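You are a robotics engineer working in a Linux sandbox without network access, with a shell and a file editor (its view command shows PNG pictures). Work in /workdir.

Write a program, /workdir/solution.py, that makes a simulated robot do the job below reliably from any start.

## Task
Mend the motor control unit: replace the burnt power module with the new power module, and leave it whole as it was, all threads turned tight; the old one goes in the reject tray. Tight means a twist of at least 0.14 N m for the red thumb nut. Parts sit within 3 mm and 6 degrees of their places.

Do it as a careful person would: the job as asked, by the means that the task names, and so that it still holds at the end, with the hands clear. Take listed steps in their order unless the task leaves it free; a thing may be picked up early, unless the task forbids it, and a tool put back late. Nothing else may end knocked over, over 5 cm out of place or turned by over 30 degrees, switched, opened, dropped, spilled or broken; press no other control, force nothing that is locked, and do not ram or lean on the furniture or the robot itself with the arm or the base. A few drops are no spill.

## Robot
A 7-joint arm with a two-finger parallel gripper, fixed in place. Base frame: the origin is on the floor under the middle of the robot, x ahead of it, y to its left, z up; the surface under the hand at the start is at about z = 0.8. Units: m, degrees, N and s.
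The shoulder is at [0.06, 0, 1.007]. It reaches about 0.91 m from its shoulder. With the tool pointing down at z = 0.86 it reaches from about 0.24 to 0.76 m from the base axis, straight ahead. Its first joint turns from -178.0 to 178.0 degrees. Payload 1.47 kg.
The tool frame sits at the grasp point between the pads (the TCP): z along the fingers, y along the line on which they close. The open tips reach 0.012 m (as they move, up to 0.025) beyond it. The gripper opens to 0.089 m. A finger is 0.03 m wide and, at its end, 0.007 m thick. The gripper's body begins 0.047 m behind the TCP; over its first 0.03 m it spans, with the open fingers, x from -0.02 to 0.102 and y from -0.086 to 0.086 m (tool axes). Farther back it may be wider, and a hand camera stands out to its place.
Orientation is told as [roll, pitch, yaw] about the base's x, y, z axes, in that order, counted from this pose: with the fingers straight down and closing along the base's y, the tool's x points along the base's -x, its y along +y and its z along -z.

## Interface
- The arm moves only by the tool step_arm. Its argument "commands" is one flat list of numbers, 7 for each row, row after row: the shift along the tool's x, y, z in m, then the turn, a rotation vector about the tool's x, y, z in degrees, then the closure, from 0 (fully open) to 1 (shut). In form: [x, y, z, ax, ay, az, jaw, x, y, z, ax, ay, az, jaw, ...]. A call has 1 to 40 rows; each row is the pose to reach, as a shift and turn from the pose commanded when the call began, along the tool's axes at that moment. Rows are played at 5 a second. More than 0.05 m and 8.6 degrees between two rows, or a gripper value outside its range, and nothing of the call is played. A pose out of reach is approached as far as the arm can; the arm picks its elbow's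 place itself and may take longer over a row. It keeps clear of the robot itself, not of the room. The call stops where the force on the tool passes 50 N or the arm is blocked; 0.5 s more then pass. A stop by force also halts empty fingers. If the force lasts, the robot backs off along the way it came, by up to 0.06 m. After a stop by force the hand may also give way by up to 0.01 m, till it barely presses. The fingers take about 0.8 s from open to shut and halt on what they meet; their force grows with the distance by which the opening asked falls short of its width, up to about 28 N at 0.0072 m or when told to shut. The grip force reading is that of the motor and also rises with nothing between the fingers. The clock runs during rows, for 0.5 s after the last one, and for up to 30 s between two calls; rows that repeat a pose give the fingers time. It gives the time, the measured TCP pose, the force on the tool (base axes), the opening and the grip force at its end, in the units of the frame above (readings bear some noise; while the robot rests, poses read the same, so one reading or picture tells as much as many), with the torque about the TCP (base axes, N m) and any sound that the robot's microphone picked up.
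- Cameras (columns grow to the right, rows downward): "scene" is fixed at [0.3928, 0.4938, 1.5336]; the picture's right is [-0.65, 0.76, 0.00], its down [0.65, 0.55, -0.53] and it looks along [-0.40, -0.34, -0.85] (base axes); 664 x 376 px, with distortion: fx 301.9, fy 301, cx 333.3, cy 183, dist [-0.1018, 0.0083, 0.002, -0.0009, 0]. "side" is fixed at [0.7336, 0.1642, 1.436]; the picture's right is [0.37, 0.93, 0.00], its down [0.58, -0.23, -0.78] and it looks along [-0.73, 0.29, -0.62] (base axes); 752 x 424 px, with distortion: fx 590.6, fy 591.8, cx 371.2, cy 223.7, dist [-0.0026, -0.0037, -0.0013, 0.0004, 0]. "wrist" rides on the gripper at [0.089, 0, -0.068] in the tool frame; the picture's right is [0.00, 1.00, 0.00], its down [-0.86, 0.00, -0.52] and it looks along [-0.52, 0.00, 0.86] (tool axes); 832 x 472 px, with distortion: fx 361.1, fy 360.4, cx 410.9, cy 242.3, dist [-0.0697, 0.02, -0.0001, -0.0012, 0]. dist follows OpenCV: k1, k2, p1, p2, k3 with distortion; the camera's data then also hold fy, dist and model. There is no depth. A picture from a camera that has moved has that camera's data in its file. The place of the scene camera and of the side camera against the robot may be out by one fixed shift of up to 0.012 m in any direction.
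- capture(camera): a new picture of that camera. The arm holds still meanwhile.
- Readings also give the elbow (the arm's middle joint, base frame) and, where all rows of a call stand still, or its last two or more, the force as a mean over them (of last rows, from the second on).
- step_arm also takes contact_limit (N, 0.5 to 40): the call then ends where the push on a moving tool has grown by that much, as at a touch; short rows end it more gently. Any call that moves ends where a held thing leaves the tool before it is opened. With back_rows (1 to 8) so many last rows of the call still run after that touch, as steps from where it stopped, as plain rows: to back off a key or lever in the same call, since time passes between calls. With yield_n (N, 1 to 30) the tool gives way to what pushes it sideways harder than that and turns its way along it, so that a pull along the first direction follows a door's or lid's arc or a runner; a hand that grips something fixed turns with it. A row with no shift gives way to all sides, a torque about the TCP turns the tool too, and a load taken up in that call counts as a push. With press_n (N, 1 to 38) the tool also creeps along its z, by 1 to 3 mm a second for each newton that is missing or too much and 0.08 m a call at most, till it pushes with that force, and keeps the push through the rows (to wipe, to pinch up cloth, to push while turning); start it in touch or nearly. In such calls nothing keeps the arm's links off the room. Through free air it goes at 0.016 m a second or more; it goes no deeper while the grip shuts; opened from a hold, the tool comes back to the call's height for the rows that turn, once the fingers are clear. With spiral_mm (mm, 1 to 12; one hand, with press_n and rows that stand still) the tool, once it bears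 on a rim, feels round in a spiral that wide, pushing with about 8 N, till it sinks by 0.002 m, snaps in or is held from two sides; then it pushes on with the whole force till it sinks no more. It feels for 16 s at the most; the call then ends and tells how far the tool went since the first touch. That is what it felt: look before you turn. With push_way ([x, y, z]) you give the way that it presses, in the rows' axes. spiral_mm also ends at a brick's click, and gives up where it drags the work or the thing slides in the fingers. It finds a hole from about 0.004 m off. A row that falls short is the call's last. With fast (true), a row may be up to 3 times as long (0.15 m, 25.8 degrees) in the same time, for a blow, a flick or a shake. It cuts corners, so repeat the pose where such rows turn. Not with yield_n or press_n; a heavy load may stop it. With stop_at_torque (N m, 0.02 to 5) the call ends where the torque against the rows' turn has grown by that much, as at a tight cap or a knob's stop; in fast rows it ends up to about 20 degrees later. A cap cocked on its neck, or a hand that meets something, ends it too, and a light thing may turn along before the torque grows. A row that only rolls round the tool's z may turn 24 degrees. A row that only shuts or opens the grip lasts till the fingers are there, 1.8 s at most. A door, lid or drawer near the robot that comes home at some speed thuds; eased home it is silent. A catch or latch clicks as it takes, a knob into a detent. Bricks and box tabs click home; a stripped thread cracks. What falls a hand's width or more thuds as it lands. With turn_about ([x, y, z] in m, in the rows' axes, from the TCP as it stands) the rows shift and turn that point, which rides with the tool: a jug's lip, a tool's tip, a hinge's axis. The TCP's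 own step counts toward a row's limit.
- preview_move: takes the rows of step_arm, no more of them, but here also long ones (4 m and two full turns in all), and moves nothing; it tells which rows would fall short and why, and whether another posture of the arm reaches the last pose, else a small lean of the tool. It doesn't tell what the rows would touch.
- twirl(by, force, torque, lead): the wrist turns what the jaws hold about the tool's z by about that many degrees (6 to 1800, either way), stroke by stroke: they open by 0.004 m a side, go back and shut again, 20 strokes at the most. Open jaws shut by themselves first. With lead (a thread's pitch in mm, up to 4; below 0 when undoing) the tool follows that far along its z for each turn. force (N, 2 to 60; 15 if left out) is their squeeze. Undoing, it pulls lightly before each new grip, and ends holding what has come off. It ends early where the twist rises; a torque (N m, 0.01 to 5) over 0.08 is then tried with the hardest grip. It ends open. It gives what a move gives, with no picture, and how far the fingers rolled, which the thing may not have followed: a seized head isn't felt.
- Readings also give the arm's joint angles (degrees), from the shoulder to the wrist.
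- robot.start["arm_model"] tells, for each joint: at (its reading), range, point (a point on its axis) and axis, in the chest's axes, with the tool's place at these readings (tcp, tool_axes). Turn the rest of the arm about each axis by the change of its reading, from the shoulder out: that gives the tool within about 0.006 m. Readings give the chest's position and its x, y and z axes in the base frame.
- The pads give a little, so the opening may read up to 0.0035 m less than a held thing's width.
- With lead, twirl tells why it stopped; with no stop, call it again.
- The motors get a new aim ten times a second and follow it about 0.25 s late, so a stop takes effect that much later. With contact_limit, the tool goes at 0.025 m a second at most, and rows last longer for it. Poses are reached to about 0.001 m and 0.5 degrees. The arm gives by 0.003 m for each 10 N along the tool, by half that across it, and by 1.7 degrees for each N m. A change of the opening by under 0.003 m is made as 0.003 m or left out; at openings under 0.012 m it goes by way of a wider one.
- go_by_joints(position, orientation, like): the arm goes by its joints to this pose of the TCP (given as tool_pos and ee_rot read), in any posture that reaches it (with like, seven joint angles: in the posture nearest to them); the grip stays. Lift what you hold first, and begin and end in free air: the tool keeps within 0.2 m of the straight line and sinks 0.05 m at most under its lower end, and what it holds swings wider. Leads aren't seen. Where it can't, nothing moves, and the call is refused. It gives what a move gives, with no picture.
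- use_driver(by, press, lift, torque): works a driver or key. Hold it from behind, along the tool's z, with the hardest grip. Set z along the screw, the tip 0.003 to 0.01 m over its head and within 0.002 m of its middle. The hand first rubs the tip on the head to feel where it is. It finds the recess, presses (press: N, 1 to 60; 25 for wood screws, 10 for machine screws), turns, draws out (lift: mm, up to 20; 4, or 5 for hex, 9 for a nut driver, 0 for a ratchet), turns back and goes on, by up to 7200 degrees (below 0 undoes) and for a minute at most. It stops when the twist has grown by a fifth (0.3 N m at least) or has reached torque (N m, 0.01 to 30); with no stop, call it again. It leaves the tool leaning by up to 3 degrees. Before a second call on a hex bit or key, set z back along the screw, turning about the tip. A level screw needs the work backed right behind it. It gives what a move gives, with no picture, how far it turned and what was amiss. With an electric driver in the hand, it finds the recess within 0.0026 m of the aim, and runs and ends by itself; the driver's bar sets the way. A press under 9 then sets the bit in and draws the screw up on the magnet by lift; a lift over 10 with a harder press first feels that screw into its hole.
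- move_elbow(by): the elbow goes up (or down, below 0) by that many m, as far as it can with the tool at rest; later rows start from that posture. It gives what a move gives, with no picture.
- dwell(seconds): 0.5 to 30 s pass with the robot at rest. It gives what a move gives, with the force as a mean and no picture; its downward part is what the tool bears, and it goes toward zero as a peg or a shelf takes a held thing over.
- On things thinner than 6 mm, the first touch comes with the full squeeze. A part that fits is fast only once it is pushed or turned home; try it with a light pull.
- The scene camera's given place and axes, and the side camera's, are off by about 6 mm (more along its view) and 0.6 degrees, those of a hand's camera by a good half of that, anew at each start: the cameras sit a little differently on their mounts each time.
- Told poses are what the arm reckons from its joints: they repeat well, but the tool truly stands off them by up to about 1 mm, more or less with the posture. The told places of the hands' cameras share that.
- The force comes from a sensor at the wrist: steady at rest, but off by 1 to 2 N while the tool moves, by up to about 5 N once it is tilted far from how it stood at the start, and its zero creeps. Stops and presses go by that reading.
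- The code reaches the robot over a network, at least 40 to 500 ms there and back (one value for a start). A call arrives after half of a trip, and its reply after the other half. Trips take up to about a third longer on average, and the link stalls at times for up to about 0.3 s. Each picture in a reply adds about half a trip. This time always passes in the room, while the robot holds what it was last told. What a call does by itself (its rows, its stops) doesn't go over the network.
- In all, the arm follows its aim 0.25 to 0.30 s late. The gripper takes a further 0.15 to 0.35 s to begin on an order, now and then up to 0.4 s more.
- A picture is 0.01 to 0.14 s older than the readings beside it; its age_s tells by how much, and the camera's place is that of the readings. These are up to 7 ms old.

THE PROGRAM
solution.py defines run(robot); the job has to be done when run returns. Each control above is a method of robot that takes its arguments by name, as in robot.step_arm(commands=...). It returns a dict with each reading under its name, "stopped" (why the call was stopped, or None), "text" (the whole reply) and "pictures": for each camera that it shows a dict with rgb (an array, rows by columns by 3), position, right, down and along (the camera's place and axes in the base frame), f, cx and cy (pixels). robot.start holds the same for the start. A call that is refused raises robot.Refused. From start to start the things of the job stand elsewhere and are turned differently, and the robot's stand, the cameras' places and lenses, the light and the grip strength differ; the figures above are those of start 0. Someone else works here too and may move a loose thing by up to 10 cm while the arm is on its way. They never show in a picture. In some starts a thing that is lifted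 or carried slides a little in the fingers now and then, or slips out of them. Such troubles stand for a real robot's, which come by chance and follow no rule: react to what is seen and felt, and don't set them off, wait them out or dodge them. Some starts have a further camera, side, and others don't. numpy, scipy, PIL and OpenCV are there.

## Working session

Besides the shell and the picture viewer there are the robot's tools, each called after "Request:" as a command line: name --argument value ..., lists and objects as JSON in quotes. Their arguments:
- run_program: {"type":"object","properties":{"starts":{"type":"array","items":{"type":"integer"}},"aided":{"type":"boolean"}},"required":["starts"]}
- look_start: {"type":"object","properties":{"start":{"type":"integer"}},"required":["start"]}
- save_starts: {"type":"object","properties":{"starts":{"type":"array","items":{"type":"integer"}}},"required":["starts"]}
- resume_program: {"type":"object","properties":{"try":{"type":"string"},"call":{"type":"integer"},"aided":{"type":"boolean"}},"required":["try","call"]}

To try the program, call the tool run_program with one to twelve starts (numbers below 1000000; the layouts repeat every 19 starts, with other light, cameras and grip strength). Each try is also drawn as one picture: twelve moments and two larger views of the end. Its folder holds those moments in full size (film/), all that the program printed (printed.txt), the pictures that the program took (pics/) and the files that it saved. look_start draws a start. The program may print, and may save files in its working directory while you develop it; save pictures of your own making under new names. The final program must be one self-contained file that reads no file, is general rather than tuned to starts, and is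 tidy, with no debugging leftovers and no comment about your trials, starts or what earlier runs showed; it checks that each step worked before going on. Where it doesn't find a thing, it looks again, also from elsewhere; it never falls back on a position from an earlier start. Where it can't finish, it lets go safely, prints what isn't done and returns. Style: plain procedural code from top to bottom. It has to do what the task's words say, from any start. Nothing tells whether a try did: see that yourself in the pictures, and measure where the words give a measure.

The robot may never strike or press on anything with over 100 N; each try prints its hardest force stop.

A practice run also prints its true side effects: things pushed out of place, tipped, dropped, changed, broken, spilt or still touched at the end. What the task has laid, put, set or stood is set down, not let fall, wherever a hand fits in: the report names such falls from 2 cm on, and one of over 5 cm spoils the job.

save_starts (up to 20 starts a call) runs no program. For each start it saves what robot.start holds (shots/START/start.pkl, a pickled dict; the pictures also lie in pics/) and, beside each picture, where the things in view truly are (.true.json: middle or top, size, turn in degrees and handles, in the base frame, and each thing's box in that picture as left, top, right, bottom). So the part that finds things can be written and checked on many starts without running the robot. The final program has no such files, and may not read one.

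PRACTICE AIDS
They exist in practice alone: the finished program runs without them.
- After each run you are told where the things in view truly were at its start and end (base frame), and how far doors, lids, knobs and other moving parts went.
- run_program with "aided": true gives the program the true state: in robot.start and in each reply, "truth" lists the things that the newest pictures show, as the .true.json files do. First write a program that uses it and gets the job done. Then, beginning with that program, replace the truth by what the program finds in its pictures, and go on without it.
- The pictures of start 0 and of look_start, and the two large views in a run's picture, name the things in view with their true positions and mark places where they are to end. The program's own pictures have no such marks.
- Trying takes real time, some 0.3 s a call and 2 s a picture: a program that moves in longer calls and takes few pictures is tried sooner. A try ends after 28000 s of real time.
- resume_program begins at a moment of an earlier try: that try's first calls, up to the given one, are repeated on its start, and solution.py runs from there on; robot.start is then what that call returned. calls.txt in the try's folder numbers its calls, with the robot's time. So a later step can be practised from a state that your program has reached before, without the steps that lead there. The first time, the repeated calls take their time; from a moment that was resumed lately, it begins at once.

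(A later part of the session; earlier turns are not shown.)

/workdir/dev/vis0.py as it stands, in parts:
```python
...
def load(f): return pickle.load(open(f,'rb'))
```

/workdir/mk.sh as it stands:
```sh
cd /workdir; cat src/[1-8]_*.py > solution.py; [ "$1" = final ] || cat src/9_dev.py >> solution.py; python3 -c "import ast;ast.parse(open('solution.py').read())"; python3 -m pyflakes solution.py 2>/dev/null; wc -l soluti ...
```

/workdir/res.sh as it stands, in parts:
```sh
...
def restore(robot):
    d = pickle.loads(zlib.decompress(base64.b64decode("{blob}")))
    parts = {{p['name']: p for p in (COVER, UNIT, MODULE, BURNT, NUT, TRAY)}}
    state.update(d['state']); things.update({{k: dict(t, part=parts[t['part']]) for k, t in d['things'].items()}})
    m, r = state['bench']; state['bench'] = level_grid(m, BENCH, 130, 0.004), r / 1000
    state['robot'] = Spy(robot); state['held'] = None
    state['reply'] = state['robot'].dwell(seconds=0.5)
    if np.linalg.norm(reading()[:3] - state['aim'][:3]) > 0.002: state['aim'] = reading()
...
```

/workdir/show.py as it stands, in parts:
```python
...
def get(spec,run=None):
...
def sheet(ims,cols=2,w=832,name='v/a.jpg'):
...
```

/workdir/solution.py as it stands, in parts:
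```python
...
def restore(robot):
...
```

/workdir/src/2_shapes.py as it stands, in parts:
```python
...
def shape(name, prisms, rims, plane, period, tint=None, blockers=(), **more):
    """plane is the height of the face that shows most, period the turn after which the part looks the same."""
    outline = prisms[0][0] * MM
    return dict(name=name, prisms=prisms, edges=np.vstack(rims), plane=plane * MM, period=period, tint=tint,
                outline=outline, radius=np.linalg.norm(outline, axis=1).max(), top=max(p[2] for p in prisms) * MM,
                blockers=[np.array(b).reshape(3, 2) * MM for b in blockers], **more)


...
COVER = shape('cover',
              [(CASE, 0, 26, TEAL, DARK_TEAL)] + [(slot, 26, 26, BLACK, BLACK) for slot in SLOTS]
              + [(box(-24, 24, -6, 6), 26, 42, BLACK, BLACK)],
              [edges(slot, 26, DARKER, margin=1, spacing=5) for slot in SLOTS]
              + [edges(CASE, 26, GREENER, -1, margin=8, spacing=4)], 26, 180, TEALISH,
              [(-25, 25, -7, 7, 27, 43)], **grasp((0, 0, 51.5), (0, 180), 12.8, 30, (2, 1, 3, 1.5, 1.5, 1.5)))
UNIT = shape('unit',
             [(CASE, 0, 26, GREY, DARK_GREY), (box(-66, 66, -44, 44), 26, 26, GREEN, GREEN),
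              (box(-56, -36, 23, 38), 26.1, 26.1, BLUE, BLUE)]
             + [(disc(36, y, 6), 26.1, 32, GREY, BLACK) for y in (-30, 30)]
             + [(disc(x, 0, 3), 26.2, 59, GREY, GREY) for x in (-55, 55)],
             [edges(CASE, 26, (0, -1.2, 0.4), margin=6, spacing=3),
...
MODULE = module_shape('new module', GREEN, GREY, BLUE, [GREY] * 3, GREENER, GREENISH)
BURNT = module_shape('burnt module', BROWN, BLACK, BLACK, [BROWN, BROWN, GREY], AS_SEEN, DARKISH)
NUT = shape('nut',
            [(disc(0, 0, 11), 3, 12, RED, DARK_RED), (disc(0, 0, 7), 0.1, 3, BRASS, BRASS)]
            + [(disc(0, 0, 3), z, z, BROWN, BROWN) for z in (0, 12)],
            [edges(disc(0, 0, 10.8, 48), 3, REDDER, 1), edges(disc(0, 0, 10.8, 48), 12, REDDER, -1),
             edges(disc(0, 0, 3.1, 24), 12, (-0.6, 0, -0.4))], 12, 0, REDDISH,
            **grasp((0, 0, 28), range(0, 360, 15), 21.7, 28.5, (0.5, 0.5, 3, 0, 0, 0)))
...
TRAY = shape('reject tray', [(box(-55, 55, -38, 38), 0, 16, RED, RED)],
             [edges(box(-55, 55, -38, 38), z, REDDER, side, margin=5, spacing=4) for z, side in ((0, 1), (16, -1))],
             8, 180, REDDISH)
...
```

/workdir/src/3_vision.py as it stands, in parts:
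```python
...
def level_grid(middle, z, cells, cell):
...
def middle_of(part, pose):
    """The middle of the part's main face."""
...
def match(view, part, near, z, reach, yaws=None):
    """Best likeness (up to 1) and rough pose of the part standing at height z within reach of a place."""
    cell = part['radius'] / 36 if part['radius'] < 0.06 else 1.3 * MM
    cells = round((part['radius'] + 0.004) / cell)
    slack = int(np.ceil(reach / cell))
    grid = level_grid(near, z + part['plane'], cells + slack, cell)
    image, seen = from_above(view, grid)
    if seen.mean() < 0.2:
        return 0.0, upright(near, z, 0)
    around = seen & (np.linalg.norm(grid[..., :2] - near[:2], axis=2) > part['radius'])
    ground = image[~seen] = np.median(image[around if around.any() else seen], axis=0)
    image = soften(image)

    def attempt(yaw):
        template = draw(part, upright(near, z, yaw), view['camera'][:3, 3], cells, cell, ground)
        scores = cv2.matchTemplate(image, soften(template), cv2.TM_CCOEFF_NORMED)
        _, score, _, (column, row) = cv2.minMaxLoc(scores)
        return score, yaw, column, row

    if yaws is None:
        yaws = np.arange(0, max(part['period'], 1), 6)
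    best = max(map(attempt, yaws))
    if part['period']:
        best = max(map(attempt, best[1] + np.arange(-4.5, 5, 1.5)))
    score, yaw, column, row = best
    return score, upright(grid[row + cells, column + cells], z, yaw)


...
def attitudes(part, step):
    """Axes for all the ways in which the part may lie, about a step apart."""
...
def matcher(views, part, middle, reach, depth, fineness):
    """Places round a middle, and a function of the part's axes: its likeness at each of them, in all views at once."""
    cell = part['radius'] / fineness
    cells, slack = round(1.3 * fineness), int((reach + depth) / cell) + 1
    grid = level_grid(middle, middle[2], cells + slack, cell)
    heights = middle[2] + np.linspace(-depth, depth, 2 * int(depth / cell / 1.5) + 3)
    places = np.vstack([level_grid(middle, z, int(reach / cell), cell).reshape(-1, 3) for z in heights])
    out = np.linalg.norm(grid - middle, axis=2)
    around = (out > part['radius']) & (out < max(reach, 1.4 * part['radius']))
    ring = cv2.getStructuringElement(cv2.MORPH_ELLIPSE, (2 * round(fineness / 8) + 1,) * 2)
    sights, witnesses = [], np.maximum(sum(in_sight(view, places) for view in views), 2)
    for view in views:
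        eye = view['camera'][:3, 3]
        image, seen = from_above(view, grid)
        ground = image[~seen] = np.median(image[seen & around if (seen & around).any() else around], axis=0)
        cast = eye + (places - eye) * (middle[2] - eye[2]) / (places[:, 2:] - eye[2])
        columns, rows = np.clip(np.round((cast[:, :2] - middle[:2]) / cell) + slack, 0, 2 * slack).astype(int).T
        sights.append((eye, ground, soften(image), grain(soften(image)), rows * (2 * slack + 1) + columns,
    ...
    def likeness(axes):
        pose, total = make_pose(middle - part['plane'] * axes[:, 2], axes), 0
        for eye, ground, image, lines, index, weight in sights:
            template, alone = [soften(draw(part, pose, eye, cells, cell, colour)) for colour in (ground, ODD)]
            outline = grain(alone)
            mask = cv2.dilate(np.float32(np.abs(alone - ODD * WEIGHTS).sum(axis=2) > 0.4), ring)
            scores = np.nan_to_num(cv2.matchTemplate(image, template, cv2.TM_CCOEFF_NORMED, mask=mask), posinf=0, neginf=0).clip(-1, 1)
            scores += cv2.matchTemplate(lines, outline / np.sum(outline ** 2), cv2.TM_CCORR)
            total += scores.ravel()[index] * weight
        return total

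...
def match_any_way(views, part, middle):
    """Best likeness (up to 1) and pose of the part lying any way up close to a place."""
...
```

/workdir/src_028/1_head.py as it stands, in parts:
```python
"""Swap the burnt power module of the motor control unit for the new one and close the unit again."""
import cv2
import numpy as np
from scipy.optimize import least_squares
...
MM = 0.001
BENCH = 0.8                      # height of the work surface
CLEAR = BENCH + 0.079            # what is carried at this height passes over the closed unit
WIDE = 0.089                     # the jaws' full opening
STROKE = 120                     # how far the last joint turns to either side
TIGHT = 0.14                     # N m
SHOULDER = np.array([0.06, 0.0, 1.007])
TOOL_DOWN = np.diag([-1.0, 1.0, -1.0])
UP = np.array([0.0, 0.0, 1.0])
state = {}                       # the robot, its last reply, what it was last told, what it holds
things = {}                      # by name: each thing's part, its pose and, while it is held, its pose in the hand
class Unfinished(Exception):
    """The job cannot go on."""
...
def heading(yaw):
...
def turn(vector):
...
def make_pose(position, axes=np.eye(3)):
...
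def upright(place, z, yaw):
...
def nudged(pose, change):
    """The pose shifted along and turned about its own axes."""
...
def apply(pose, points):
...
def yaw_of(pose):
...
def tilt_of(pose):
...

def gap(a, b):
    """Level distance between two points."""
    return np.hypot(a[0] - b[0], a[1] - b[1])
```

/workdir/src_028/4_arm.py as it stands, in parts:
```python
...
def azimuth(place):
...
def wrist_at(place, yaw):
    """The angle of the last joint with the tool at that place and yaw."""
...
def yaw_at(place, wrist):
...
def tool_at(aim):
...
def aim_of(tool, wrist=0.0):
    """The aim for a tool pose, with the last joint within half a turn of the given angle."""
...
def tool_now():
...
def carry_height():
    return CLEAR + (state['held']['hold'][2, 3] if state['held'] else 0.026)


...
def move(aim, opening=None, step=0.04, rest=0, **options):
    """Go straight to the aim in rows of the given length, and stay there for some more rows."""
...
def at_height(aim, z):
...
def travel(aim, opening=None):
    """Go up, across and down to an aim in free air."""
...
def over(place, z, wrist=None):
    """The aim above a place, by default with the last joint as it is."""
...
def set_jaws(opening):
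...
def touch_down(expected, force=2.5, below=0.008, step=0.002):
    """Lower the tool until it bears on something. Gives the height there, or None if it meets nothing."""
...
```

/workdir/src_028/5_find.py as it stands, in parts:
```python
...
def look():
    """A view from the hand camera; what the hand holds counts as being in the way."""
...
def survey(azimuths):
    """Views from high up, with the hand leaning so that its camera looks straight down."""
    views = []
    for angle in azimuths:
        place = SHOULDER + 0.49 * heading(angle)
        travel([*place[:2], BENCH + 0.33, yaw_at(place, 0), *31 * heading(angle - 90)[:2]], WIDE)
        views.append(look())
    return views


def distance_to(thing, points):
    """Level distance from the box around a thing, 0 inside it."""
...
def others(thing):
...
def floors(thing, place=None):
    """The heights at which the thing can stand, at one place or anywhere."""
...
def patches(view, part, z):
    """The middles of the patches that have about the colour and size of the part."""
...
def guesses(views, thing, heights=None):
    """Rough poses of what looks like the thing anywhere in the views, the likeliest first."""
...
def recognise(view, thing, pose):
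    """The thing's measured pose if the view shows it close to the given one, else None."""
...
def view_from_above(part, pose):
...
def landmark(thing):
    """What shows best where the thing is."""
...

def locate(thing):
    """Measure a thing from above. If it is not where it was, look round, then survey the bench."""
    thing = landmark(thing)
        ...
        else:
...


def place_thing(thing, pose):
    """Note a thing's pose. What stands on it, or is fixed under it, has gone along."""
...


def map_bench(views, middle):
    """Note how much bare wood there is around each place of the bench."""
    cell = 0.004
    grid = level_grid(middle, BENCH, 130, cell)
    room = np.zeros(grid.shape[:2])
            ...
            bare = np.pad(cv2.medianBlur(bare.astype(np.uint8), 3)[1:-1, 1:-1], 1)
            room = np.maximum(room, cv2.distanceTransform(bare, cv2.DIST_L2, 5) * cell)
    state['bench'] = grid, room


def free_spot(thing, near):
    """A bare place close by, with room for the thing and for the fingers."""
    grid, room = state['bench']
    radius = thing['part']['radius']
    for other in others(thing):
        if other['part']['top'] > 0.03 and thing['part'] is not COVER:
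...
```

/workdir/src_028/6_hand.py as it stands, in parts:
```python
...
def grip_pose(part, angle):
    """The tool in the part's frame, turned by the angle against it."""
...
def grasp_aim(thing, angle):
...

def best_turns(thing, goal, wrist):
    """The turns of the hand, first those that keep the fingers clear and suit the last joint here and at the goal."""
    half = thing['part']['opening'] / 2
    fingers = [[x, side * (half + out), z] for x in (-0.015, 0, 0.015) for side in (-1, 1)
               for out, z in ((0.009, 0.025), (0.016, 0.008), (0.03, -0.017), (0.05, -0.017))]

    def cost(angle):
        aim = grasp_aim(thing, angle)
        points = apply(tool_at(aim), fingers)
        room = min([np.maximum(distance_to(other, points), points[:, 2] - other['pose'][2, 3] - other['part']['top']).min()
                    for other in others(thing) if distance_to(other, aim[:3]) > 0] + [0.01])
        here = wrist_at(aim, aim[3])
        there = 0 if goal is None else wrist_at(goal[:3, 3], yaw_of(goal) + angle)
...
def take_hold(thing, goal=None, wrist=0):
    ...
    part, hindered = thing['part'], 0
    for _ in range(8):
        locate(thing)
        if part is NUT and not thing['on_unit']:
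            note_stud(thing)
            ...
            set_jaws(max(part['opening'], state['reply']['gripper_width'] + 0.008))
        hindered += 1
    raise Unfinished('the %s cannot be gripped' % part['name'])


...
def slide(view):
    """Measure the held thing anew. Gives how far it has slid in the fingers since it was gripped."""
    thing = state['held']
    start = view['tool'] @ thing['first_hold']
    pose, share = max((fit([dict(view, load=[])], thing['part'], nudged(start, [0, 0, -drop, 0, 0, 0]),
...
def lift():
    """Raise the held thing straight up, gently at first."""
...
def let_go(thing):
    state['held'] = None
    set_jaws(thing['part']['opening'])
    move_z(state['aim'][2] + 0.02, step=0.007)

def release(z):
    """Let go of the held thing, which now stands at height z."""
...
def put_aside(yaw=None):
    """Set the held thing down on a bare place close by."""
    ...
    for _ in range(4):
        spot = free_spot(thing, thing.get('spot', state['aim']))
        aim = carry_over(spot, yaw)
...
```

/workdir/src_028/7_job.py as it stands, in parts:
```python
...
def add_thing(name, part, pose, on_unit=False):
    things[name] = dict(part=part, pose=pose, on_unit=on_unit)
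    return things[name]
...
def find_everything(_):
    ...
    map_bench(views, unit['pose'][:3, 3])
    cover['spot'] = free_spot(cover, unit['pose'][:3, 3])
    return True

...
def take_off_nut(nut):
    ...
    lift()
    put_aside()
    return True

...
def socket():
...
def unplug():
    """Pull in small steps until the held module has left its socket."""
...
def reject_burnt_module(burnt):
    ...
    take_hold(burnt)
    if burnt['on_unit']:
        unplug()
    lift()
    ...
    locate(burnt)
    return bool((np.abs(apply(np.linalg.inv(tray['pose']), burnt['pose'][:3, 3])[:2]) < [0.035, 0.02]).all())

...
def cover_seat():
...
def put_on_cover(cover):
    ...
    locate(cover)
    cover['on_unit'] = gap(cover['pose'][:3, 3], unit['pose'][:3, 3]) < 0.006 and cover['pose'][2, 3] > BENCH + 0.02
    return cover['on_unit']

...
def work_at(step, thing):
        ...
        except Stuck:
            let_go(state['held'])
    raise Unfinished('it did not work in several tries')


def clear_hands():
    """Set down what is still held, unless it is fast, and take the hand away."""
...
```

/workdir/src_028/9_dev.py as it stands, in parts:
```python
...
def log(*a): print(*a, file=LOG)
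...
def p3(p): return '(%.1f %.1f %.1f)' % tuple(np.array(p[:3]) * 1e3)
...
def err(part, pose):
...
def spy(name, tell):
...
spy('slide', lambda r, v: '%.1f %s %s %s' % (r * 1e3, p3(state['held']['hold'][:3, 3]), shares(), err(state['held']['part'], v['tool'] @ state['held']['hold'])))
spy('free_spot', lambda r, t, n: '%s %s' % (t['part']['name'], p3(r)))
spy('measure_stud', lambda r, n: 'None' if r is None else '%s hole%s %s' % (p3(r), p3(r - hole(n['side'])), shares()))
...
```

```bash
cd /workdir && python3 - <<'E'
def edit(p, pairs):
    s=open(p).read()
    for a,b in pairs:
        assert s.count(a)==1,(p,a,s.count(a))
        s=s.replace(a,b)
    open(p,'w').write(s)
edit('src/1_head.py',[("STROKE = 120 ","MOST_LEAN = 65                   # how far the hand may lean when it is just over the bench\nSTROKE = 120 "),
("def gap(a, b):\n    \"\"\"Level distance between two points.\"\"\"\n    return np.hypot(a[0] - b[0], a[1] - b[1])",
 "def gap(points, place):\n    \"\"\"Level distance of a point, or of many, from a place.\"\"\"\n    return np.linalg.norm(np.asarray(points)[..., :2] - np.asarray(place)[:2], axis=-1)")])
edit('src/2_shapes.py',[("""    return dict(name=name, prisms=prisms, edges""","""    corners = np.array([[x, y, z] for prism in prisms for x, y in prism[0] for z in prism[1:3]]) * MM
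    return dict(name=name, prisms=prisms, edges"""),
("outline=outline, radius=np.linalg.norm(outline, axis=1).max(), top=max(p[2] for p in prisms) * MM,",
 "outline=outline, corners=corners, radius=gap(outline, (0, 0)).max(), top=corners[:, 2].max(),")])
edit('src/3_vision.py',[("    heights = middle[2] + np.linspace(-depth, depth, 2 * int(depth / cell / 1.5) + 3)\n","    heights = middle[2] + np.linspace(-depth, depth, 11)\n"),
("""    out = np.linalg.norm(grid - middle, axis=2)
    around = (out > part['radius']) & (out < max(reach, 1.4 * part['radius']))
""","""    around = (gap(grid, middle) > part['radius']) & (gap(grid, middle) < max(reach, 1.4 * part['radius']))
"""),
("""            scores = np.nan_to_num(cv2.matchTemplate(image, template, cv2.TM_CCOEFF_NORMED, mask=mask), posinf=0, neginf=0).clip(-1, 1)
""","""            scores = cv2.matchTemplate(image, template, cv2.TM_CCOEFF_NORMED, mask=mask)
            scores[~(np.abs(scores) <= 1)] = 0
"""),
("(np.linalg.norm(grid[..., :2] - near[:2], axis=2) > part['radius'])","(gap(grid, near) > part['radius'])")])
edit('src/4_arm.py',[("    return CLEAR + (state['held']['hold'][2, 3] if state['held'] else 0.026)",
"    thing = state['held']\n    return CLEAR + (apply(thing['hold'], thing['part']['corners'])[:, 2].max() if thing else 0.026)")])
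s=open('src/5_find.py').read()
a=s.index('def locate('); b=s.index('def place_thing')
s=s[:a]+'''def find_standing(thing):
    """Measure an upright thing from above. If it is not where it was, look round, then survey the bench."""
    last = thing['pose']
    for attempt in range(5):
        if attempt == 0:
            candidates = [last]
        elif attempt < 3:
            travel(over(last[:3, 3], BENCH + 0.22, 100 * (attempt - 1)), WIDE)
            candidates = [pose for pose in guesses([look()], thing) if gap(pose[:3, 3], last[:3, 3]) < 0.2]
        else:
            candidates = guesses(survey(azimuth(last[:3, 3]) + np.array([-30, 0, 30]) * (attempt - 2)), thing)
        for pose in candidates[:3]:
            pose = recognise(view_from_above(thing['part'], pose), thing, pose)
            if pose is not None:
                place_thing(thing, pose)
                return True
    return False


def views_round(place, z):
    """Views of a place from three sides."""
    views = []
    for wrist in np.copysign(110, state['reply']['joint angles'][6]) * np.array([1, 0, -1]):
        travel(over(place, z, wrist), WIDE)
        views.append(look())
    return views


def best_places(thing, places, scores, count):
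    """The best of the places that are within reach, apart from each other and not taken by another loose thing."""
    places = np.reshape(places, (-1, 3))
    scores = np.where((gap(places, SHOULDER) > 0.22) & (gap(places, SHOULDER) < 0.8), scores, -np.inf)
    for other in others(thing):
        if 'point' in other['part'] and thing['part'] is not COVER:
            scores[gap(places, other['pose'][:3, 3]) < 0.02] = -np.inf
    found = []
    while len(found) < count and np.isfinite(scores).any():
        found.append((scores.max(), places[scores.argmax()]))
        scores[gap(places, found[-1][1]) < 0.03] = -np.inf
    return found


def hiding_places(thing):
    """Where a fallen thing may lie: where it was last, round about there, and at any patch of its colour."""
    part, last = thing['part'], thing['pose'][:3, 3].copy()
    level = BENCH + part['plane'] + 0.018
    yield best_places(thing, last + (part['plane'] + 0.006) * UP, 0, 1)
    views, found = views_round(last, BENCH + 0.2), []
    areas = [(things[name]['pose'][:3, 3], 0.05, 1) for name in ('unit', 'tray')]
    for middle, reach, count in [(last, 0.17, 4)] + [area for area in areas if gap(area[0], last) < 0.2]:
        places, likeness = matcher(views, part, np.r_[middle[:2], level], reach, 0.024, 9)
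        found += best_places(thing, places, reduce(np.maximum, map(likeness, attitudes(part, 30))), count)
    yield best_places(thing, [place for _, place in found], [score for score, _ in found], 6)
    views = survey(azimuth(last) + np.array([-35, 0, 35]))
    places = np.reshape([place for view in views for place in patches(view, part, BENCH)], (-1, 3))
    yield best_places(thing, places + part['plane'] * UP, -gap(places, last), 6)


def find_fallen(thing):
    """Find a thing that may lie any way up. It counts as fallen until it is seen to stand upright."""
    part, best, pose = thing['part'], 0.0, None
    for places, enough in zip(hiding_places(thing), (0.65, 0.58, 0.52)):
        for _, place in places:
            if best < 0.7:
                best, pose = max((best, pose), match_any_way(views_round(place, BENCH + 0.13), part, place),
                                 key=lambda result: result[0])
        if best > enough:
            break
    else:
        return False
    thing.update(pose=pose, fallen=True)
    if tilt_of(pose) < 12:
        z = min(floors(thing, pose[:3, 3]), key=lambda floor: abs(floor - pose[2, 3]))
        pose = upright(middle_of(part, pose), z if abs(z - pose[2, 3]) < 0.003 else pose[2, 3], yaw_of(pose))
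        pose = recognise(view_from_above(part, pose), thing, pose)
        if pose is not None:
            thing.update(pose=pose, fallen=False)
    return True


def locate(thing):
    """Find a thing, or the unit that it is part of, wherever it now is."""
    thing = landmark(thing)
    if 'point' not in thing['part'] or thing['on_unit']:
        found = find_standing(thing)
    else:
        found = not thing['fallen'] and find_standing(thing) or find_fallen(thing)
    if not found:
        raise Unfinished('the %s is not to be seen' % thing['part']['name'])


'''+s[b:]
a=s.index('def free_spot(')
s=s[:a]+'''def free_spot(thing, wrists=()):
    """A bare place close by, with room for the thing and the fingers, and one of the given angles of the last joint.

    With such angles the hand is to lean back, so the bench behind it has to be bare as well.
    """
    grid, room = state['bench']
    radius = thing['part']['radius']
    for other in others(thing):
        tall = other['part']['top'] > 0.03 and thing['part'] is not COVER
        room = np.minimum(room, distance_to(other, grid) - 0.02 * tall)
    behind = room.astype(np.float32)
    for other in others(thing):
        if 'spot' in other:
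            room = np.minimum(room, gap(grid, other['spot']) - other['part']['radius'] - 0.02)
    cost = gap(grid, thing.get('spot', state['aim'])) + 15 * np.maximum(radius + 0.035 - room, 0)
    cost[(gap(grid, SHOULDER) < 0.28) | (gap(grid, SHOULDER) > 0.62) | (room < 0.85 * radius + 0.005)] = np.inf
    if np.isinf(cost.min()):
        raise Unfinished('there is no room for the %s' % thing['part']['name'])
    options = []
    for wrist in wrists:
        yaw = np.radians(yaw_at(grid.transpose(2, 0, 1), wrist))
        steps = [(grid[..., :2] + back * np.dstack([np.cos(yaw), np.sin(yaw)]) - grid[0, 0, :2]) / MAP_CELL
                 for back in (0.06, 0.12, 0.18)]
        least = np.min([cv2.remap(behind, step.astype(np.float32), None, cv2.INTER_LINEAR) for step in steps], axis=0)
        options.append((cost + 15 * np.maximum(0.07 - least, 0), wrist))
    cost, wrist = min(options or [(cost, None)], key=lambda option: option[0].min())
    return grid[np.unravel_index(cost.argmin(), cost.shape)], wrist


def forget_spot(spot, radius):
    """The bench is not as bare there as it looked."""
    grid, room = state['bench']
    room[gap(grid, spot) < radius + 0.03] = 0
'''
s=s.replace("    cell = 0.004\n    grid = level_grid(middle, BENCH, 130, cell)","    grid = level_grid(middle, BENCH, 130, MAP_CELL)").replace("cv2.DIST_L2, 5) * cell)","cv2.DIST_L2, 5) * MAP_CELL)")
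s=s.replace("""        travel([*place[:2], BENCH + 0.33, yaw_at(place, 0), *31 * heading(angle - 90)[:2]], WIDE)
        views.append(look())
""","""        with suppress(Unfinished):
            travel([*place[:2], BENCH + 0.33, yaw_at(place, 0), *31 * heading(angle - 90)[:2]], WIDE)
            views.append(look())
""")
open('src/5_find.py','w').write(s)
edit('src/1_head.py',[("import cv2\n","from contextlib import suppress\nfrom functools import reduce\n\nimport cv2\n"),("SHOULDER = np","MAP_CELL = 0.004                 # the fineness of the map of the bench\nSHOULDER = np")])
edit('src/6_hand.py',[
('''def best_turns(thing, goal, wrist):
    """The turns of the hand, first those that keep the fingers clear and suit the last joint here and at the goal."""
    half = thing['part']['opening'] / 2
    fingers = [[x, side * (half + out), z] for x in (-0.015, 0, 0.015) for side in (-1, 1)
               for out, z in ((0.009, 0.025), (0.016, 0.008), (0.03, -0.017), (0.05, -0.017))]

    def cost(angle):
        aim = grasp_aim(thing, angle)
        points = apply(tool_at(aim), fingers)
        room = min([np.maximum(distance_to(other, points), points[:, 2] - other['pose'][2, 3] - other['part']['top']).min()
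                    for other in others(thing) if distance_to(other, aim[:3]) > 0] + [0.01])
''','''def hand_points(opening):
    """Points on the outside of the fingers and on the underside of the camera, in the tool's frame."""
    fingers = [[x, side * (opening / 2 + out), z] for x in np.linspace(-0.015, 0.015, 5) for side in (-1, 1)
               for out, z in ((0, 0.025), (0.009, 0.025), (0.016, 0.008), (0.03, -0.017), (0.05, -0.017))]
    return np.array(fingers + [[x, y, -0.047] for x in (0.07, 0.1) for y in (-0.03, 0, 0.03)])


def clearance(tool, opening, obstacles):
    """How far the hand stays from the obstacles, up to 0.01 m."""
    room = [0.01]
    for other in obstacles:
        points = apply(np.linalg.inv(other['pose']) @ tool, hand_points(opening)) / MM
        for outline, _, top, _, _ in other['part']['prisms']:
            beyond = np.c_[outline.min(axis=0) - points[:, :2], points - [*outline.max(axis=0), top]]
            room.append(beyond.max(axis=1).min() * MM)
    return min(room)


def best_turns(thing, goal, wrist):
    """The turns of the hand, first those that keep the fingers clear and suit the last joint here and at the goal."""
    beside = [other for other in others(thing) if distance_to(other, thing['pose'][:3, 3]) > 0]

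    def cost(angle):
        aim = grasp_aim(thing, angle)
        room = clearance(tool_at(aim), thing['part']['opening'], beside)
'''),
('''    for _ in range(8):
        locate(thing)
''','''    for _ in range(12):
        locate(thing)
        if thing['fallen']:
            hindered += not stand_up(thing, hindered)
            continue
'''),
('''        hindered += 1
    raise''','''        hindered += 1
        thing['fallen'] = not thing['on_unit']
    raise'''),
('''    set_jaws(thing['part']['opening'])
    move_z''','''    set_jaws(state['reply']['gripper_width'] + 0.012 if thing['fallen'] else thing['part']['opening'])
    move_z'''),
("spot = free_spot(thing, thing.get('spot', state['aim']))","spot, _ = free_spot(thing)"),
("""        grid, room = state['bench']
        room[np.linalg.norm(grid - spot, axis=2) < thing['part']['radius'] + 0.03] = 0
""","""        forget_spot(spot, thing['part']['radius'])
""")])
open('src/6_hand.py','a').write('''

# ---------------------------------------------------------------- standing up what has fallen
# The hand takes the thing from above, carries it to a bare place and leans back to set it down nearer to upright.

def best_lean(hold):
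    """The lean of the hand that brings a thing so held nearest to upright, and the tilt that is then left."""
    tilt, lean = min((tilt_of(turn([0, 180 - lean, 0]) @ hold[:3, :3]), lean) for lean in range(-10, MOST_LEAN + 1))
    return lean, tilt


def fallen_grips(thing):
    """Tool poses, each with the width that it grips: the usual grips if they are on top, and pinches across the rim."""
    part, pose = thing['part'], thing['pose']
    grips = [(pose @ grip_pose(part, angle), part['width']) for angle in part['turns'] if tilt_of(pose) < 40]
    centre = apply(pose, np.mean(part['prisms'][0][1:3]) * MM * UP)
    for angle in range(0, 360, 90 if part['period'] else 15):
        across = pose[:3, :3] @ heading(angle)
        if part is not COVER and abs(across[2]) < 0.65:
            front = np.cross(UP, across) / np.linalg.norm(across[:2])
            tool = make_pose(centre, np.c_[front, across, np.cross(front, across)])
            width = 2 * np.max(part['outline'] @ heading(angle)[:2])
            grips += [(nudged(tool, [0, 0, 0, 0, lean, 0]) @ make_pose([0.007, 0, -0.019]), width) for lean in (-10, 5)]
    for tool, width in grips:
        tool[2, 3] += max(BENCH + 0.0015 - apply(tool, hand_points(width + 0.012))[:, 2].min(), 0)
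    return grips


def stand_up(thing, skipped):
    """Turn a fallen thing toward upright by the best grip but for the skipped ones. Tells whether the grip took."""
    def cost(grip):
        tool, width = grip
        _, tilt = best_lean(np.linalg.inv(tool) @ thing['pose'])
        aim = aim_of(tool)
        return (tilt + 30 * abs(tool[2, 1]) - 3000 * clearance(tool, width + 0.012, others(thing))
                + 0.03 * abs(wrist_at(aim, aim[3])) + 1000 * (abs(wrist_at(aim, aim[3])) > 165))

    grips = sorted(fallen_grips(thing), key=cost)
    if not grips:
        return False
    tool, width = grips[skipped % len(grips)]
    aim, before = aim_of(tool), aim_of(tool @ make_pose([0, 0, -0.04]))
    travel(at_height(before, max(before[2], carry_height() + 0.02)), width + 0.012)
    if move(before, step=0.01, contact_limit=4):
        move(aim, step=0.005, contact_limit=4)
    if np.linalg.norm(tool_now()[:3, 3] - aim[:3]) < 0.006:
        set_jaws(0)
        if abs(state['reply']['gripper_width'] - width) < 0.005:
            thing['hold'] = np.linalg.inv(tool_now()) @ thing['pose']
            state['held'] = thing
            lift()
            lay_down()
            return True
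        set_jaws(max(width, state['reply']['gripper_width']) + 0.012)
    move(before, step=0.01, contact_limit=4)
    return False


def lay_down():
    """Set the held thing down on a bare place, as near to upright as the hand can lean."""
    thing = state['held']
    lean, _ = best_lean(thing['hold'])
    points = np.vstack([apply(thing['hold'], thing['part']['corners']), hand_points(state['reply']['gripper_width'])])
    move(over(state['aim'], state['aim'][2]))
    for _ in range(4):
        spot, wrist = free_spot(thing, (-110, -90, -65, 65, 90, 110) if lean > 25 else ())
        aim = over(spot, carry_height(), wrist)
        travel(aim)
        aim[4:] = lean * heading(aim[3] + 90)[:2]
        if move(aim, rest=1):
            expected = BENCH + aim[2] - apply(tool_at(aim), points)[:, 2].min()
            z = touch_down(expected)
            if z is not None and z < expected + 0.011:
                return release(BENCH)
        forget_spot(spot, thing['part']['radius'])
    raise Unfinished('the %s cannot be set down' % thing['part']['name'])
''')
edit('src/7_job.py',[("dict(part=part, pose=pose, on_unit=on_unit)","dict(part=part, pose=pose, on_unit=on_unit, fallen=False)"),
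("    cover['spot'] = free_spot(cover, unit['pose'][:3, 3])\n","    cover['spot'] = unit['pose'][:3, 3]\n    cover['spot'], _ = free_spot(cover)\n"),
("    if burnt['on_unit']:\n        unplug()","    if gap(burnt['pose'][:3, 3], socket()[:3, 3]) < 0.004:\n        unplug()"),
("    return bool((np.abs(apply(np.linalg.inv(tray['pose']), burnt['pose'][:3, 3])[:2]) < [0.035, 0.02]).all())",
 "    x, y, _ = np.abs(apply(np.linalg.inv(tray['pose']), burnt['pose'][:3, 3]))\n    return x < 0.035 and y < 0.02 and not burnt['fallen']"),
("    cover['on_unit'] = gap(cover['pose'][:3, 3], unit['pose'][:3, 3]) < 0.006 and cover['pose'][2, 3] > BENCH + 0.02\n",
 "    cover['on_unit'] = np.linalg.norm(cover['pose'][:3, 3] - cover_seat()[:3, 3]) < 0.006 and not cover['fallen']\n"),
("""            let_go(state['held'])
""","""            let_go(state['held'])
        if thing and 'point' in thing['part'] and not thing['on_unit']:
            thing['fallen'] = True
"""),
("""            put_aside()
    except Unfinished""","""            (lay_down if state['held']['fallen'] else put_aside)()
    except Unfinished""")])
edit('src/9_dev.py',[("spy('free_spot', lambda r, t, n: '%s %s' % (t['part']['name'], p3(r)))","""spy('free_spot', lambda r, t, *w: '%s %s %s' % (t['part']['name'], p3(r[0]), r[1]))
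spy('match_any_way', lambda r, v, p, m: 'EXAM %s at %s sc%.2f %s' % (p['name'], p3(m), r[0], err(p, r[1])))
spy('best_places', lambda r, t, *a: [(round(float(s), 2), p3(p)) for s, p in r])
spy('stand_up', lambda r, t, k: 'EVENT stand_up %s' % r)""")])
s=open('res.sh').read().replace("dict(t, part=parts[t['part']])","dict(dict(fallen=False), **dict(t, part=parts[t['part']]))"); open('res.sh','w').write(s)
E
bash mk.sh
cat > t18.py <<'E'
from tv import *
exec(open('src/6_hand.py').read())
parts = {p['name']: p for p in (COVER, UNIT, MODULE, BURNT, NUT, TRAY)}
print(best_lean(np.diag([1.,-1,-1,1])), best_lean(make_pose([0,0,0],turn([0,90,0]))))
ims=[]
runs=sorted(glob.glob('runs/02[06]_start*'))[:20]
for r in runs:
    Lg=open(r+'/log.txt').read()
    import re
    n=int(re.search(r'STEP plug_in_new_module at call (\d+)',Lg).group(1))
    d=pickle.load(open(f'{r}/s{n:03d}.pkl','rb')); state.update(d['state']); things.clear(); things.update({k:dict(t,part=parts[t['part']]) for k,t in d['things'].items()})
    state['held']=t=things['new module']; state['aim']=np.r_[t['pose'][:3,3],0,0,0]
    spot,w=free_spot(t,(-110,-90,-65,65,90,110))
    g,room=state['bench']; im=cv2.cvtColor(np.clip(room*2500,0,255).astype('uint8'),cv2.COLOR_GRAY2BGR)
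    px=lambda p:tuple(((np.array(p)[:2]-g[0,0,:2])/0.004).round().astype(int))
    for o in things.values(): cv2.polylines(im,[np.array([px(q) for q in apply(o['pose'],np.c_[o['part']['outline'],np.zeros(len(o['part']['outline']))])],np.int32)],True,(0,200,0))
    cv2.circle(im,px(SHOULDER),4,(255,0,0),-1)
    cv2.line(im,px(spot),px(spot+0.2*heading(yaw_at(spot,w))),(0,0,255),2); cv2.circle(im,px(spot),4,(0,255,255),-1)
    ims.append(im[::-1][40:].copy())
sheet(ims,5,320)
E
python3 t18.py
```

```text
1672 solution.py
(0, np.float64(0.0)) (-10, np.float64(80.00000000000001))
```

View /workdir/v/a.jpg

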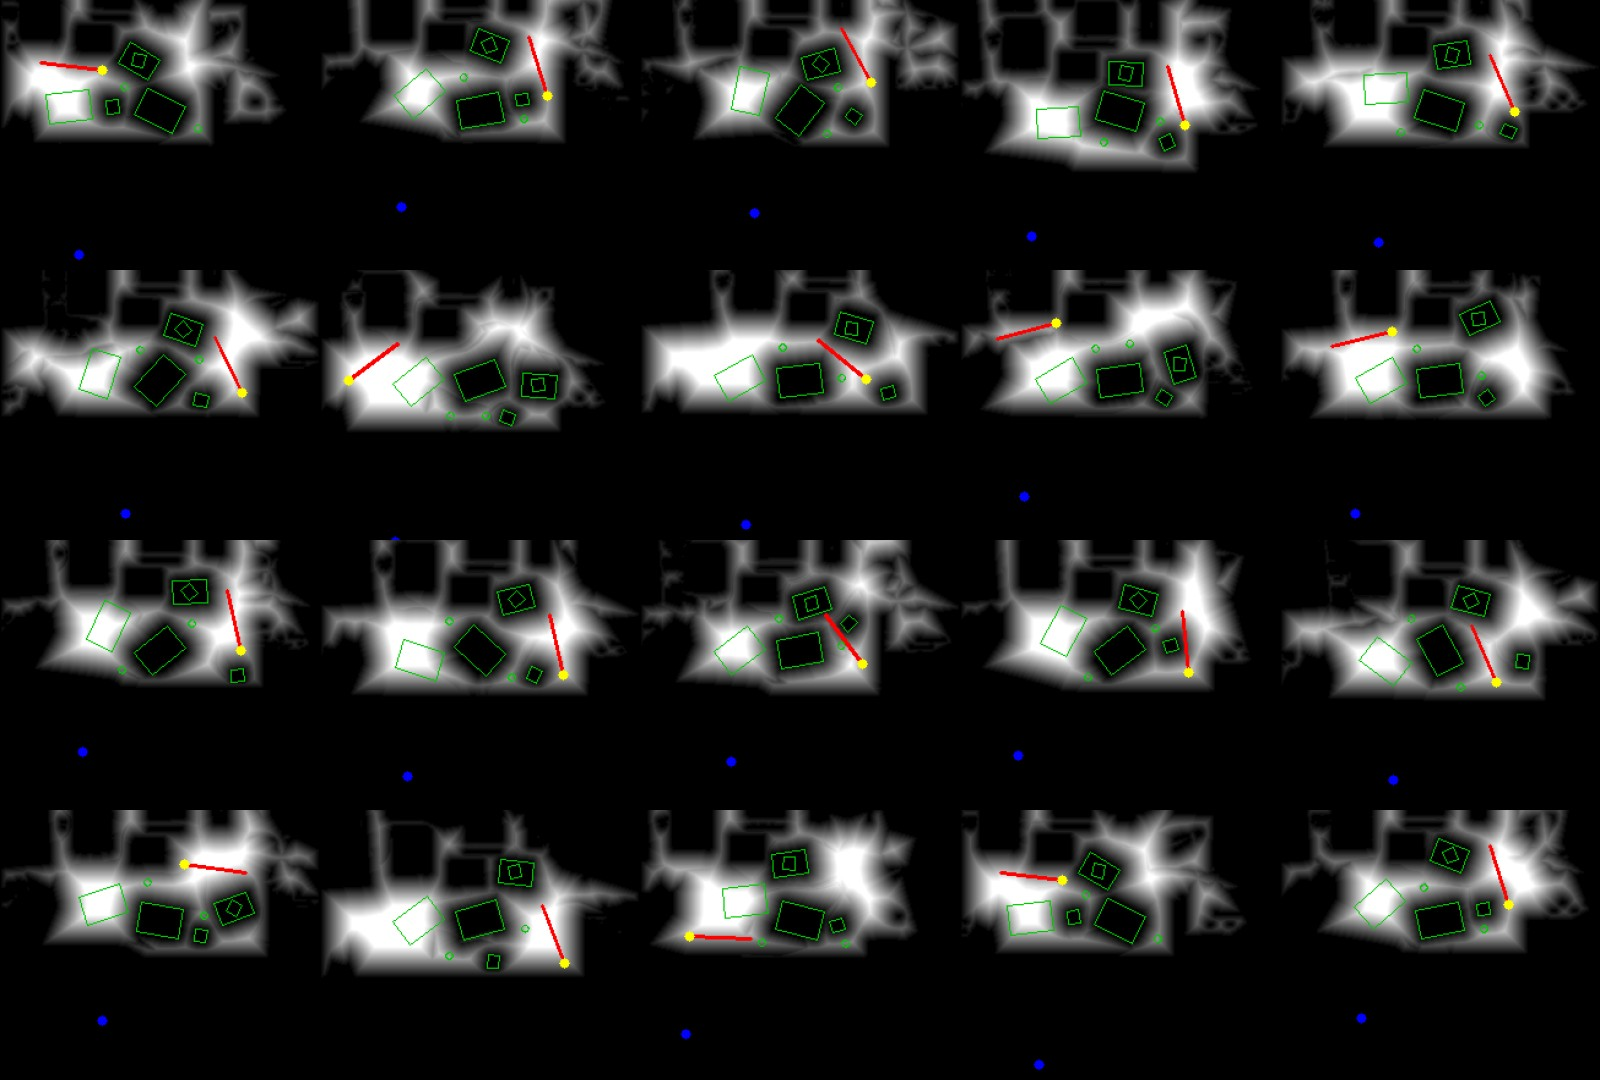

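```bash
cd /workdir && cat > edit.py <<'E'
def edit(p, pairs):
    s=open(p).read()
    for a,b in pairs:
        assert s.count(a)==1,(p,a,s.count(a))
        s=s.replace(a,b)
    open(p,'w').write(s)
def between(p,a,b,new):
    s=open(p).read(); i=s.index(a); j=s.index(b,i+1) if b else len(s)
    open(p,'w').write(s[:i]+new+s[j:])
E
python3 - <<'E'
from edit import *
between('src/5_find.py','def free_spot(','def forget_spot','''def free_spot(thing):
    """A bare place close by and off the bench's edge, with room for the thing and for the fingers."""
    grid, room = state['bench']
    radius = thing['part']['radius']
    top = cv2.fillConvexPoly(np.zeros(room.shape, np.uint8), cv2.convexHull(cv2.findNonZero(np.uint8(room > 0.025))), 1)
    inland = cv2.distanceTransform(top, cv2.DIST_L2, 5) * MAP_CELL
    for other in others(thing):
        tall = other['part']['top'] > 0.03 and thing['part'] is not COVER
        room = np.minimum(room, distance_to(other, grid) - 0.02 * tall)
        if 'spot' in other:
            room = np.minimum(room, gap(grid, other['spot']) - other['part']['radius'] - 0.02)
    cost = gap(grid, thing.get('spot', state['aim'])) + 3 * np.maximum(0.09 - inland, 0)
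    cost += 15 * np.maximum(radius + (0.045 if thing['fallen'] else 0.035) - room, 0)
    cost[(gap(grid, SHOULDER) < 0.28) | (gap(grid, SHOULDER) > 0.62) | (room < 0.85 * radius + 0.005)] = np.inf
    if np.isinf(cost.min()):
        raise Unfinished('there is no room for the %s' % thing['part']['name'])
    return grid[np.unravel_index(cost.argmin(), cost.shape)]


''')
edit('src/1_head.py',[("MOST_LEAN = 65 ","MOST_LEAN = 56 ")])
edit('src/6_hand.py',[("spot, _ = free_spot(thing)","spot = free_spot(thing)"),
("turn([0, 180 - lean, 0])","turn([0, lean - 180, 0])"),
("make_pose([0.007, 0, -0.019]), width) for lean in (-10, 5)]","make_pose([-0.003, 0, -0.019]), width)\n                      for lean in (-18, -6, 6)]"),
("""        spot, wrist = free_spot(thing, (-110, -90, -65, 65, 90, 110) if lean > 25 else ())
""","""        spot = free_spot(thing)
        wrist = max((-90, 90, -60, 60), key=room_behind) if lean > 20 else None
"""),
("""    thing = state['held']
    lean, _ = best_lean""","""    def room_behind(angle):
        behind = spot + 0.1 * heading(yaw_at(spot, angle))
        return min(distance_to(things[name], behind) for name in ('unit', 'cover'))

    thing = state['held']
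    lean, _ = best_lean""")])
edit('src/7_job.py',[("cover['spot'], _ = free_spot(cover)","cover['spot'] = free_spot(cover)")])
edit('src/9_dev.py',[("lambda r, t, *w: '%s %s %s' % (t['part']['name'], p3(r[0]), r[1]))","lambda r, t: '%s %s' % (t['part']['name'], p3(r)))")])
E
cat > t18.py <<'E'
from tv import *
import re
exec(open('src/6_hand.py').read())
parts = {p['name']: p for p in (COVER, UNIT, MODULE, BURNT, NUT, TRAY)}
print(best_lean(np.diag([1.,-1,-1,1])), best_lean(make_pose([0,0,0],turn([0,90,0]))), best_lean(make_pose([0,0,0],turn([0,-90,0]))))
ims=[]
runs=sorted(glob.glob('runs/02[06]_start*'))[:20]
for r in runs:
    d=pickle.load(open(sorted(glob.glob(f'{r}/s*.pkl'))[1],'rb')); state.update(d['state']); things.clear(); things.update({k:dict(t,part=parts[t['part']],fallen=False) for k,t in d['things'].items()})
    state['held']=None
    c=things['cover']; c['spot']=things['unit']['pose'][:3,3]; c['spot']=free_spot(c)
    for n in ('first nut','second nut'):
        t=things[n]; state['aim']=np.r_[t['pose'][:3,3],0,0,0]; t['pose']=upright(free_spot(t),BENCH,0)
    c['pose']=upright(c['spot'],BENCH,yaw_of(c['pose']))
    t=things['new module']; state['aim']=np.r_[t['pose'][:3,3],0,0,0]; t['fallen']=True
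    spot=free_spot(t)
    w=max((-90,90,-60,60),key=lambda a:min(distance_to(things[name], spot + 0.1 * heading(yaw_at(spot, a))) for name in ('unit', 'cover')))
    g,room=state['bench']; im=cv2.cvtColor(np.clip(room*2500,0,255).astype('uint8'),cv2.COLOR_GRAY2BGR)
    px=lambda p:tuple(((np.array(p)[:2]-g[0,0,:2])/0.004).round().astype(int))
    for o in things.values(): cv2.polylines(im,[np.array([px(q) for q in apply(o['pose'],np.c_[o['part']['outline'],np.zeros(len(o['part']['outline']))])],np.int32)],True,(0,200,0))
    cv2.circle(im,px(SHOULDER),4,(255,0,0),-1)
    cv2.line(im,px(spot),px(spot+0.14*heading(yaw_at(spot,w))),(0,0,255),2); cv2.circle(im,px(spot),4,(0,255,255),-1)
    ims.append(im[::-1][40:190].copy())
sheet(ims,4,400)
E
python3 t18.py
```

```text
(0, np.float64(0.0)) (56, np.float64(34.00000000000001)) (-10, np.float64(80.00000000000001))
```

View /workdir/v/a.jpg

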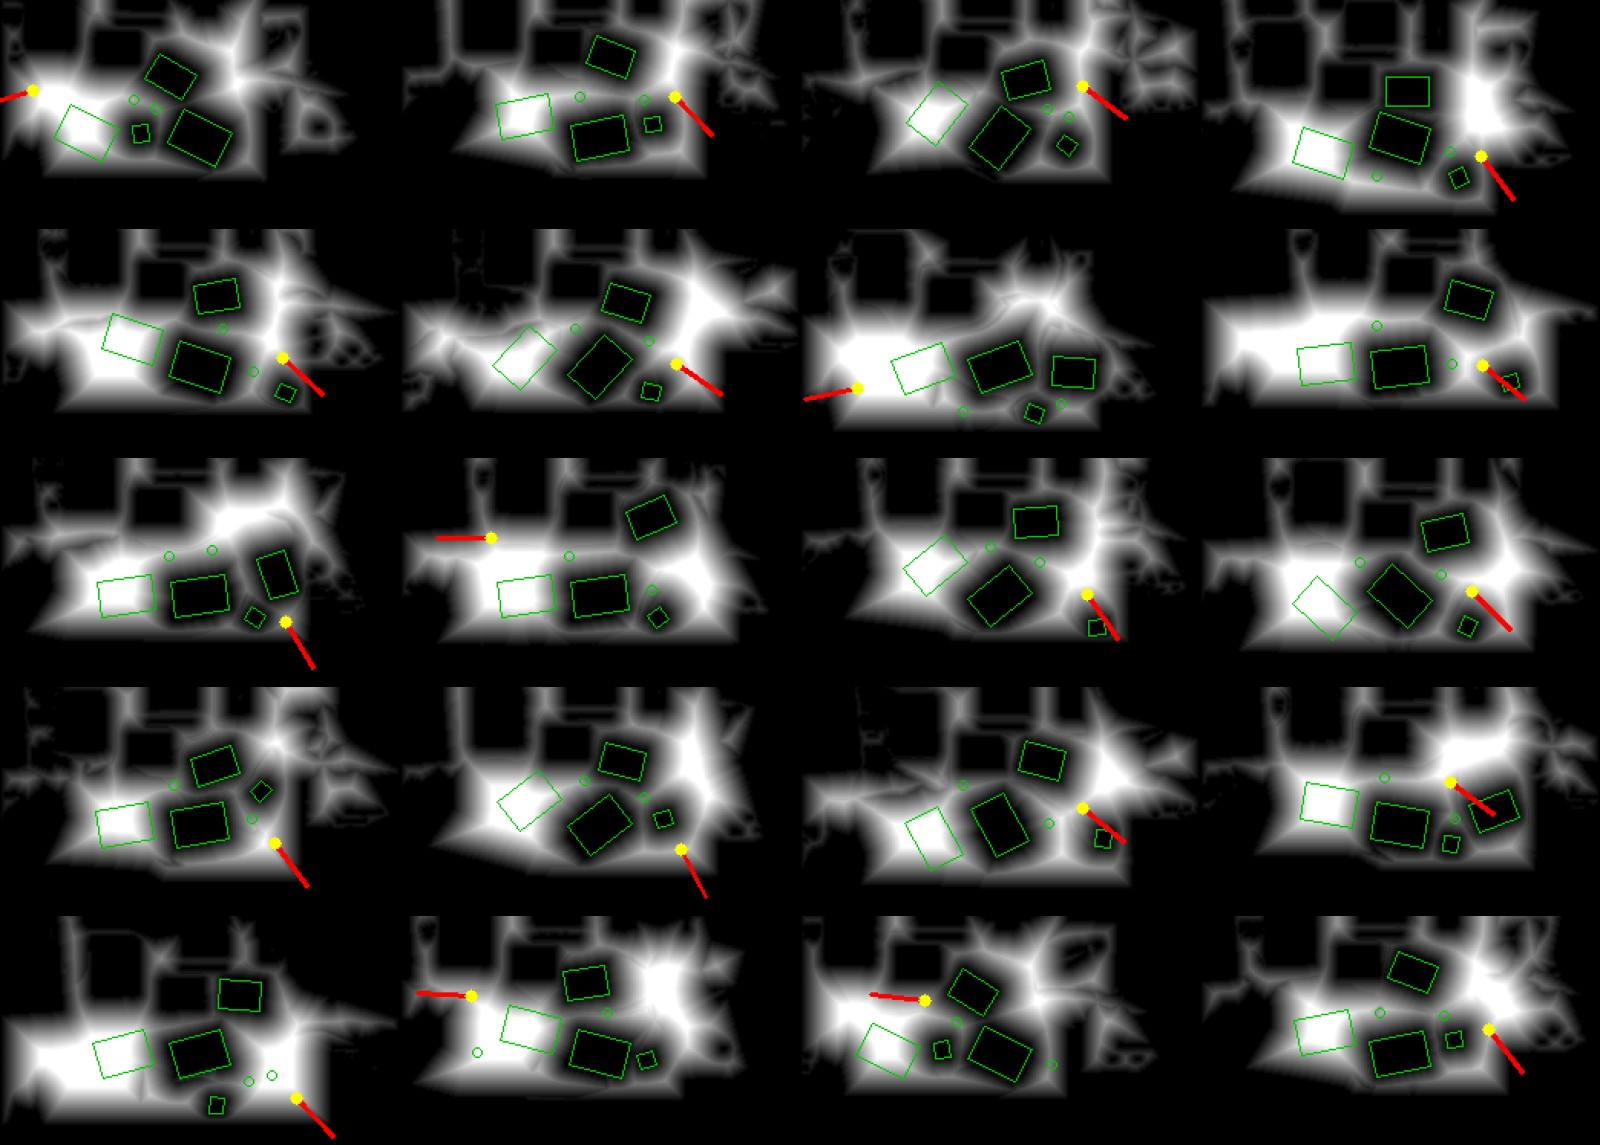

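```bash
cd /workdir && cat > x/r7.py <<'E'
def run(robot):
    restore(robot)
    things['new module']['fallen'] = True
    steps(6, 7)
    clear_hands()
E
bash res.sh 026_start7 207 x/r7.py
```

```text
(no output)
```

Request:
resume_program --try "026_start7" --call 207 --aided true

```text
start 7: the program ran to its end; ended at 580 s after 67 calls; force stops 0; side effects: none; picture: runs/033_start7/film.png
truly, at the start (base frame, m): motor control unit middle [0.311, 0.333, 0.83], turned 40.0 degrees; control unit cover middle [0.311, 0.333, 0.847], turned 40.0 degrees; power module middle [0.565, 0.25, 0.812], turned -85.0 degrees; red thumb nut middle [0.269, 0.298, 0.858], turned 40.0 degrees; red thumb nut middle [0.354, 0.368, 0.858], turned 40.0 degrees; reject tray top [0.409, 0.525, 0.802], turned 3.0 degrees; reject tray middle [0.409, 0.525, 0.808], turned 3.0 degrees; tested parts tray middle [0.26, 0.555, 0.808], turned 0.0 degrees; flux pen middle [0.321, 0.625, 0.806], turned -90.0 degrees
truly, at the end (base frame, m): motor control unit middle [0.309, 0.331, 0.83], turned 40.0 degrees; control unit cover middle [0.143, 0.413, 0.821], turned 65.0 degrees; power module middle [0.303, 0.326, 0.828], turned 40.0 degrees; red thumb nut middle [0.403, 0.257, 0.806], turned -103.0 degrees; red thumb nut middle [0.411, 0.425, 0.806], turned 46.0 degrees; burnt power module middle [0.408, 0.524, 0.814], turned 42.0 degrees; reject tray top [0.409, 0.525, 0.802], turned 3.0 degrees; reject tray middle [0.409, 0.525, 0.808], turned 3.0 degrees; tested parts tray middle [0.26, 0.555, 0.808], turned 0.0 degrees; parts scale tare button middle [0.127, 0.563, 0.819], slid to -0.0 (shut 0.0, open 0.002); flux pen middle [0.321, 0.625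, 0.806], turned -90.0 degrees; parts scale middle [0.085, 0.625, 0.809], turned 0.0 degrees; soldering tile middle [0.32, 0.71, 0.803], turned 0.0 degrees; load switch board middle [0.32, 0.714, 0.808], turned 0.0 degrees
truly, parts that move: parts scale tare button slides from 0 (shut) to 2 (open) mm: -0 at the start, -0 to -0 on the way, -0 at the end
```

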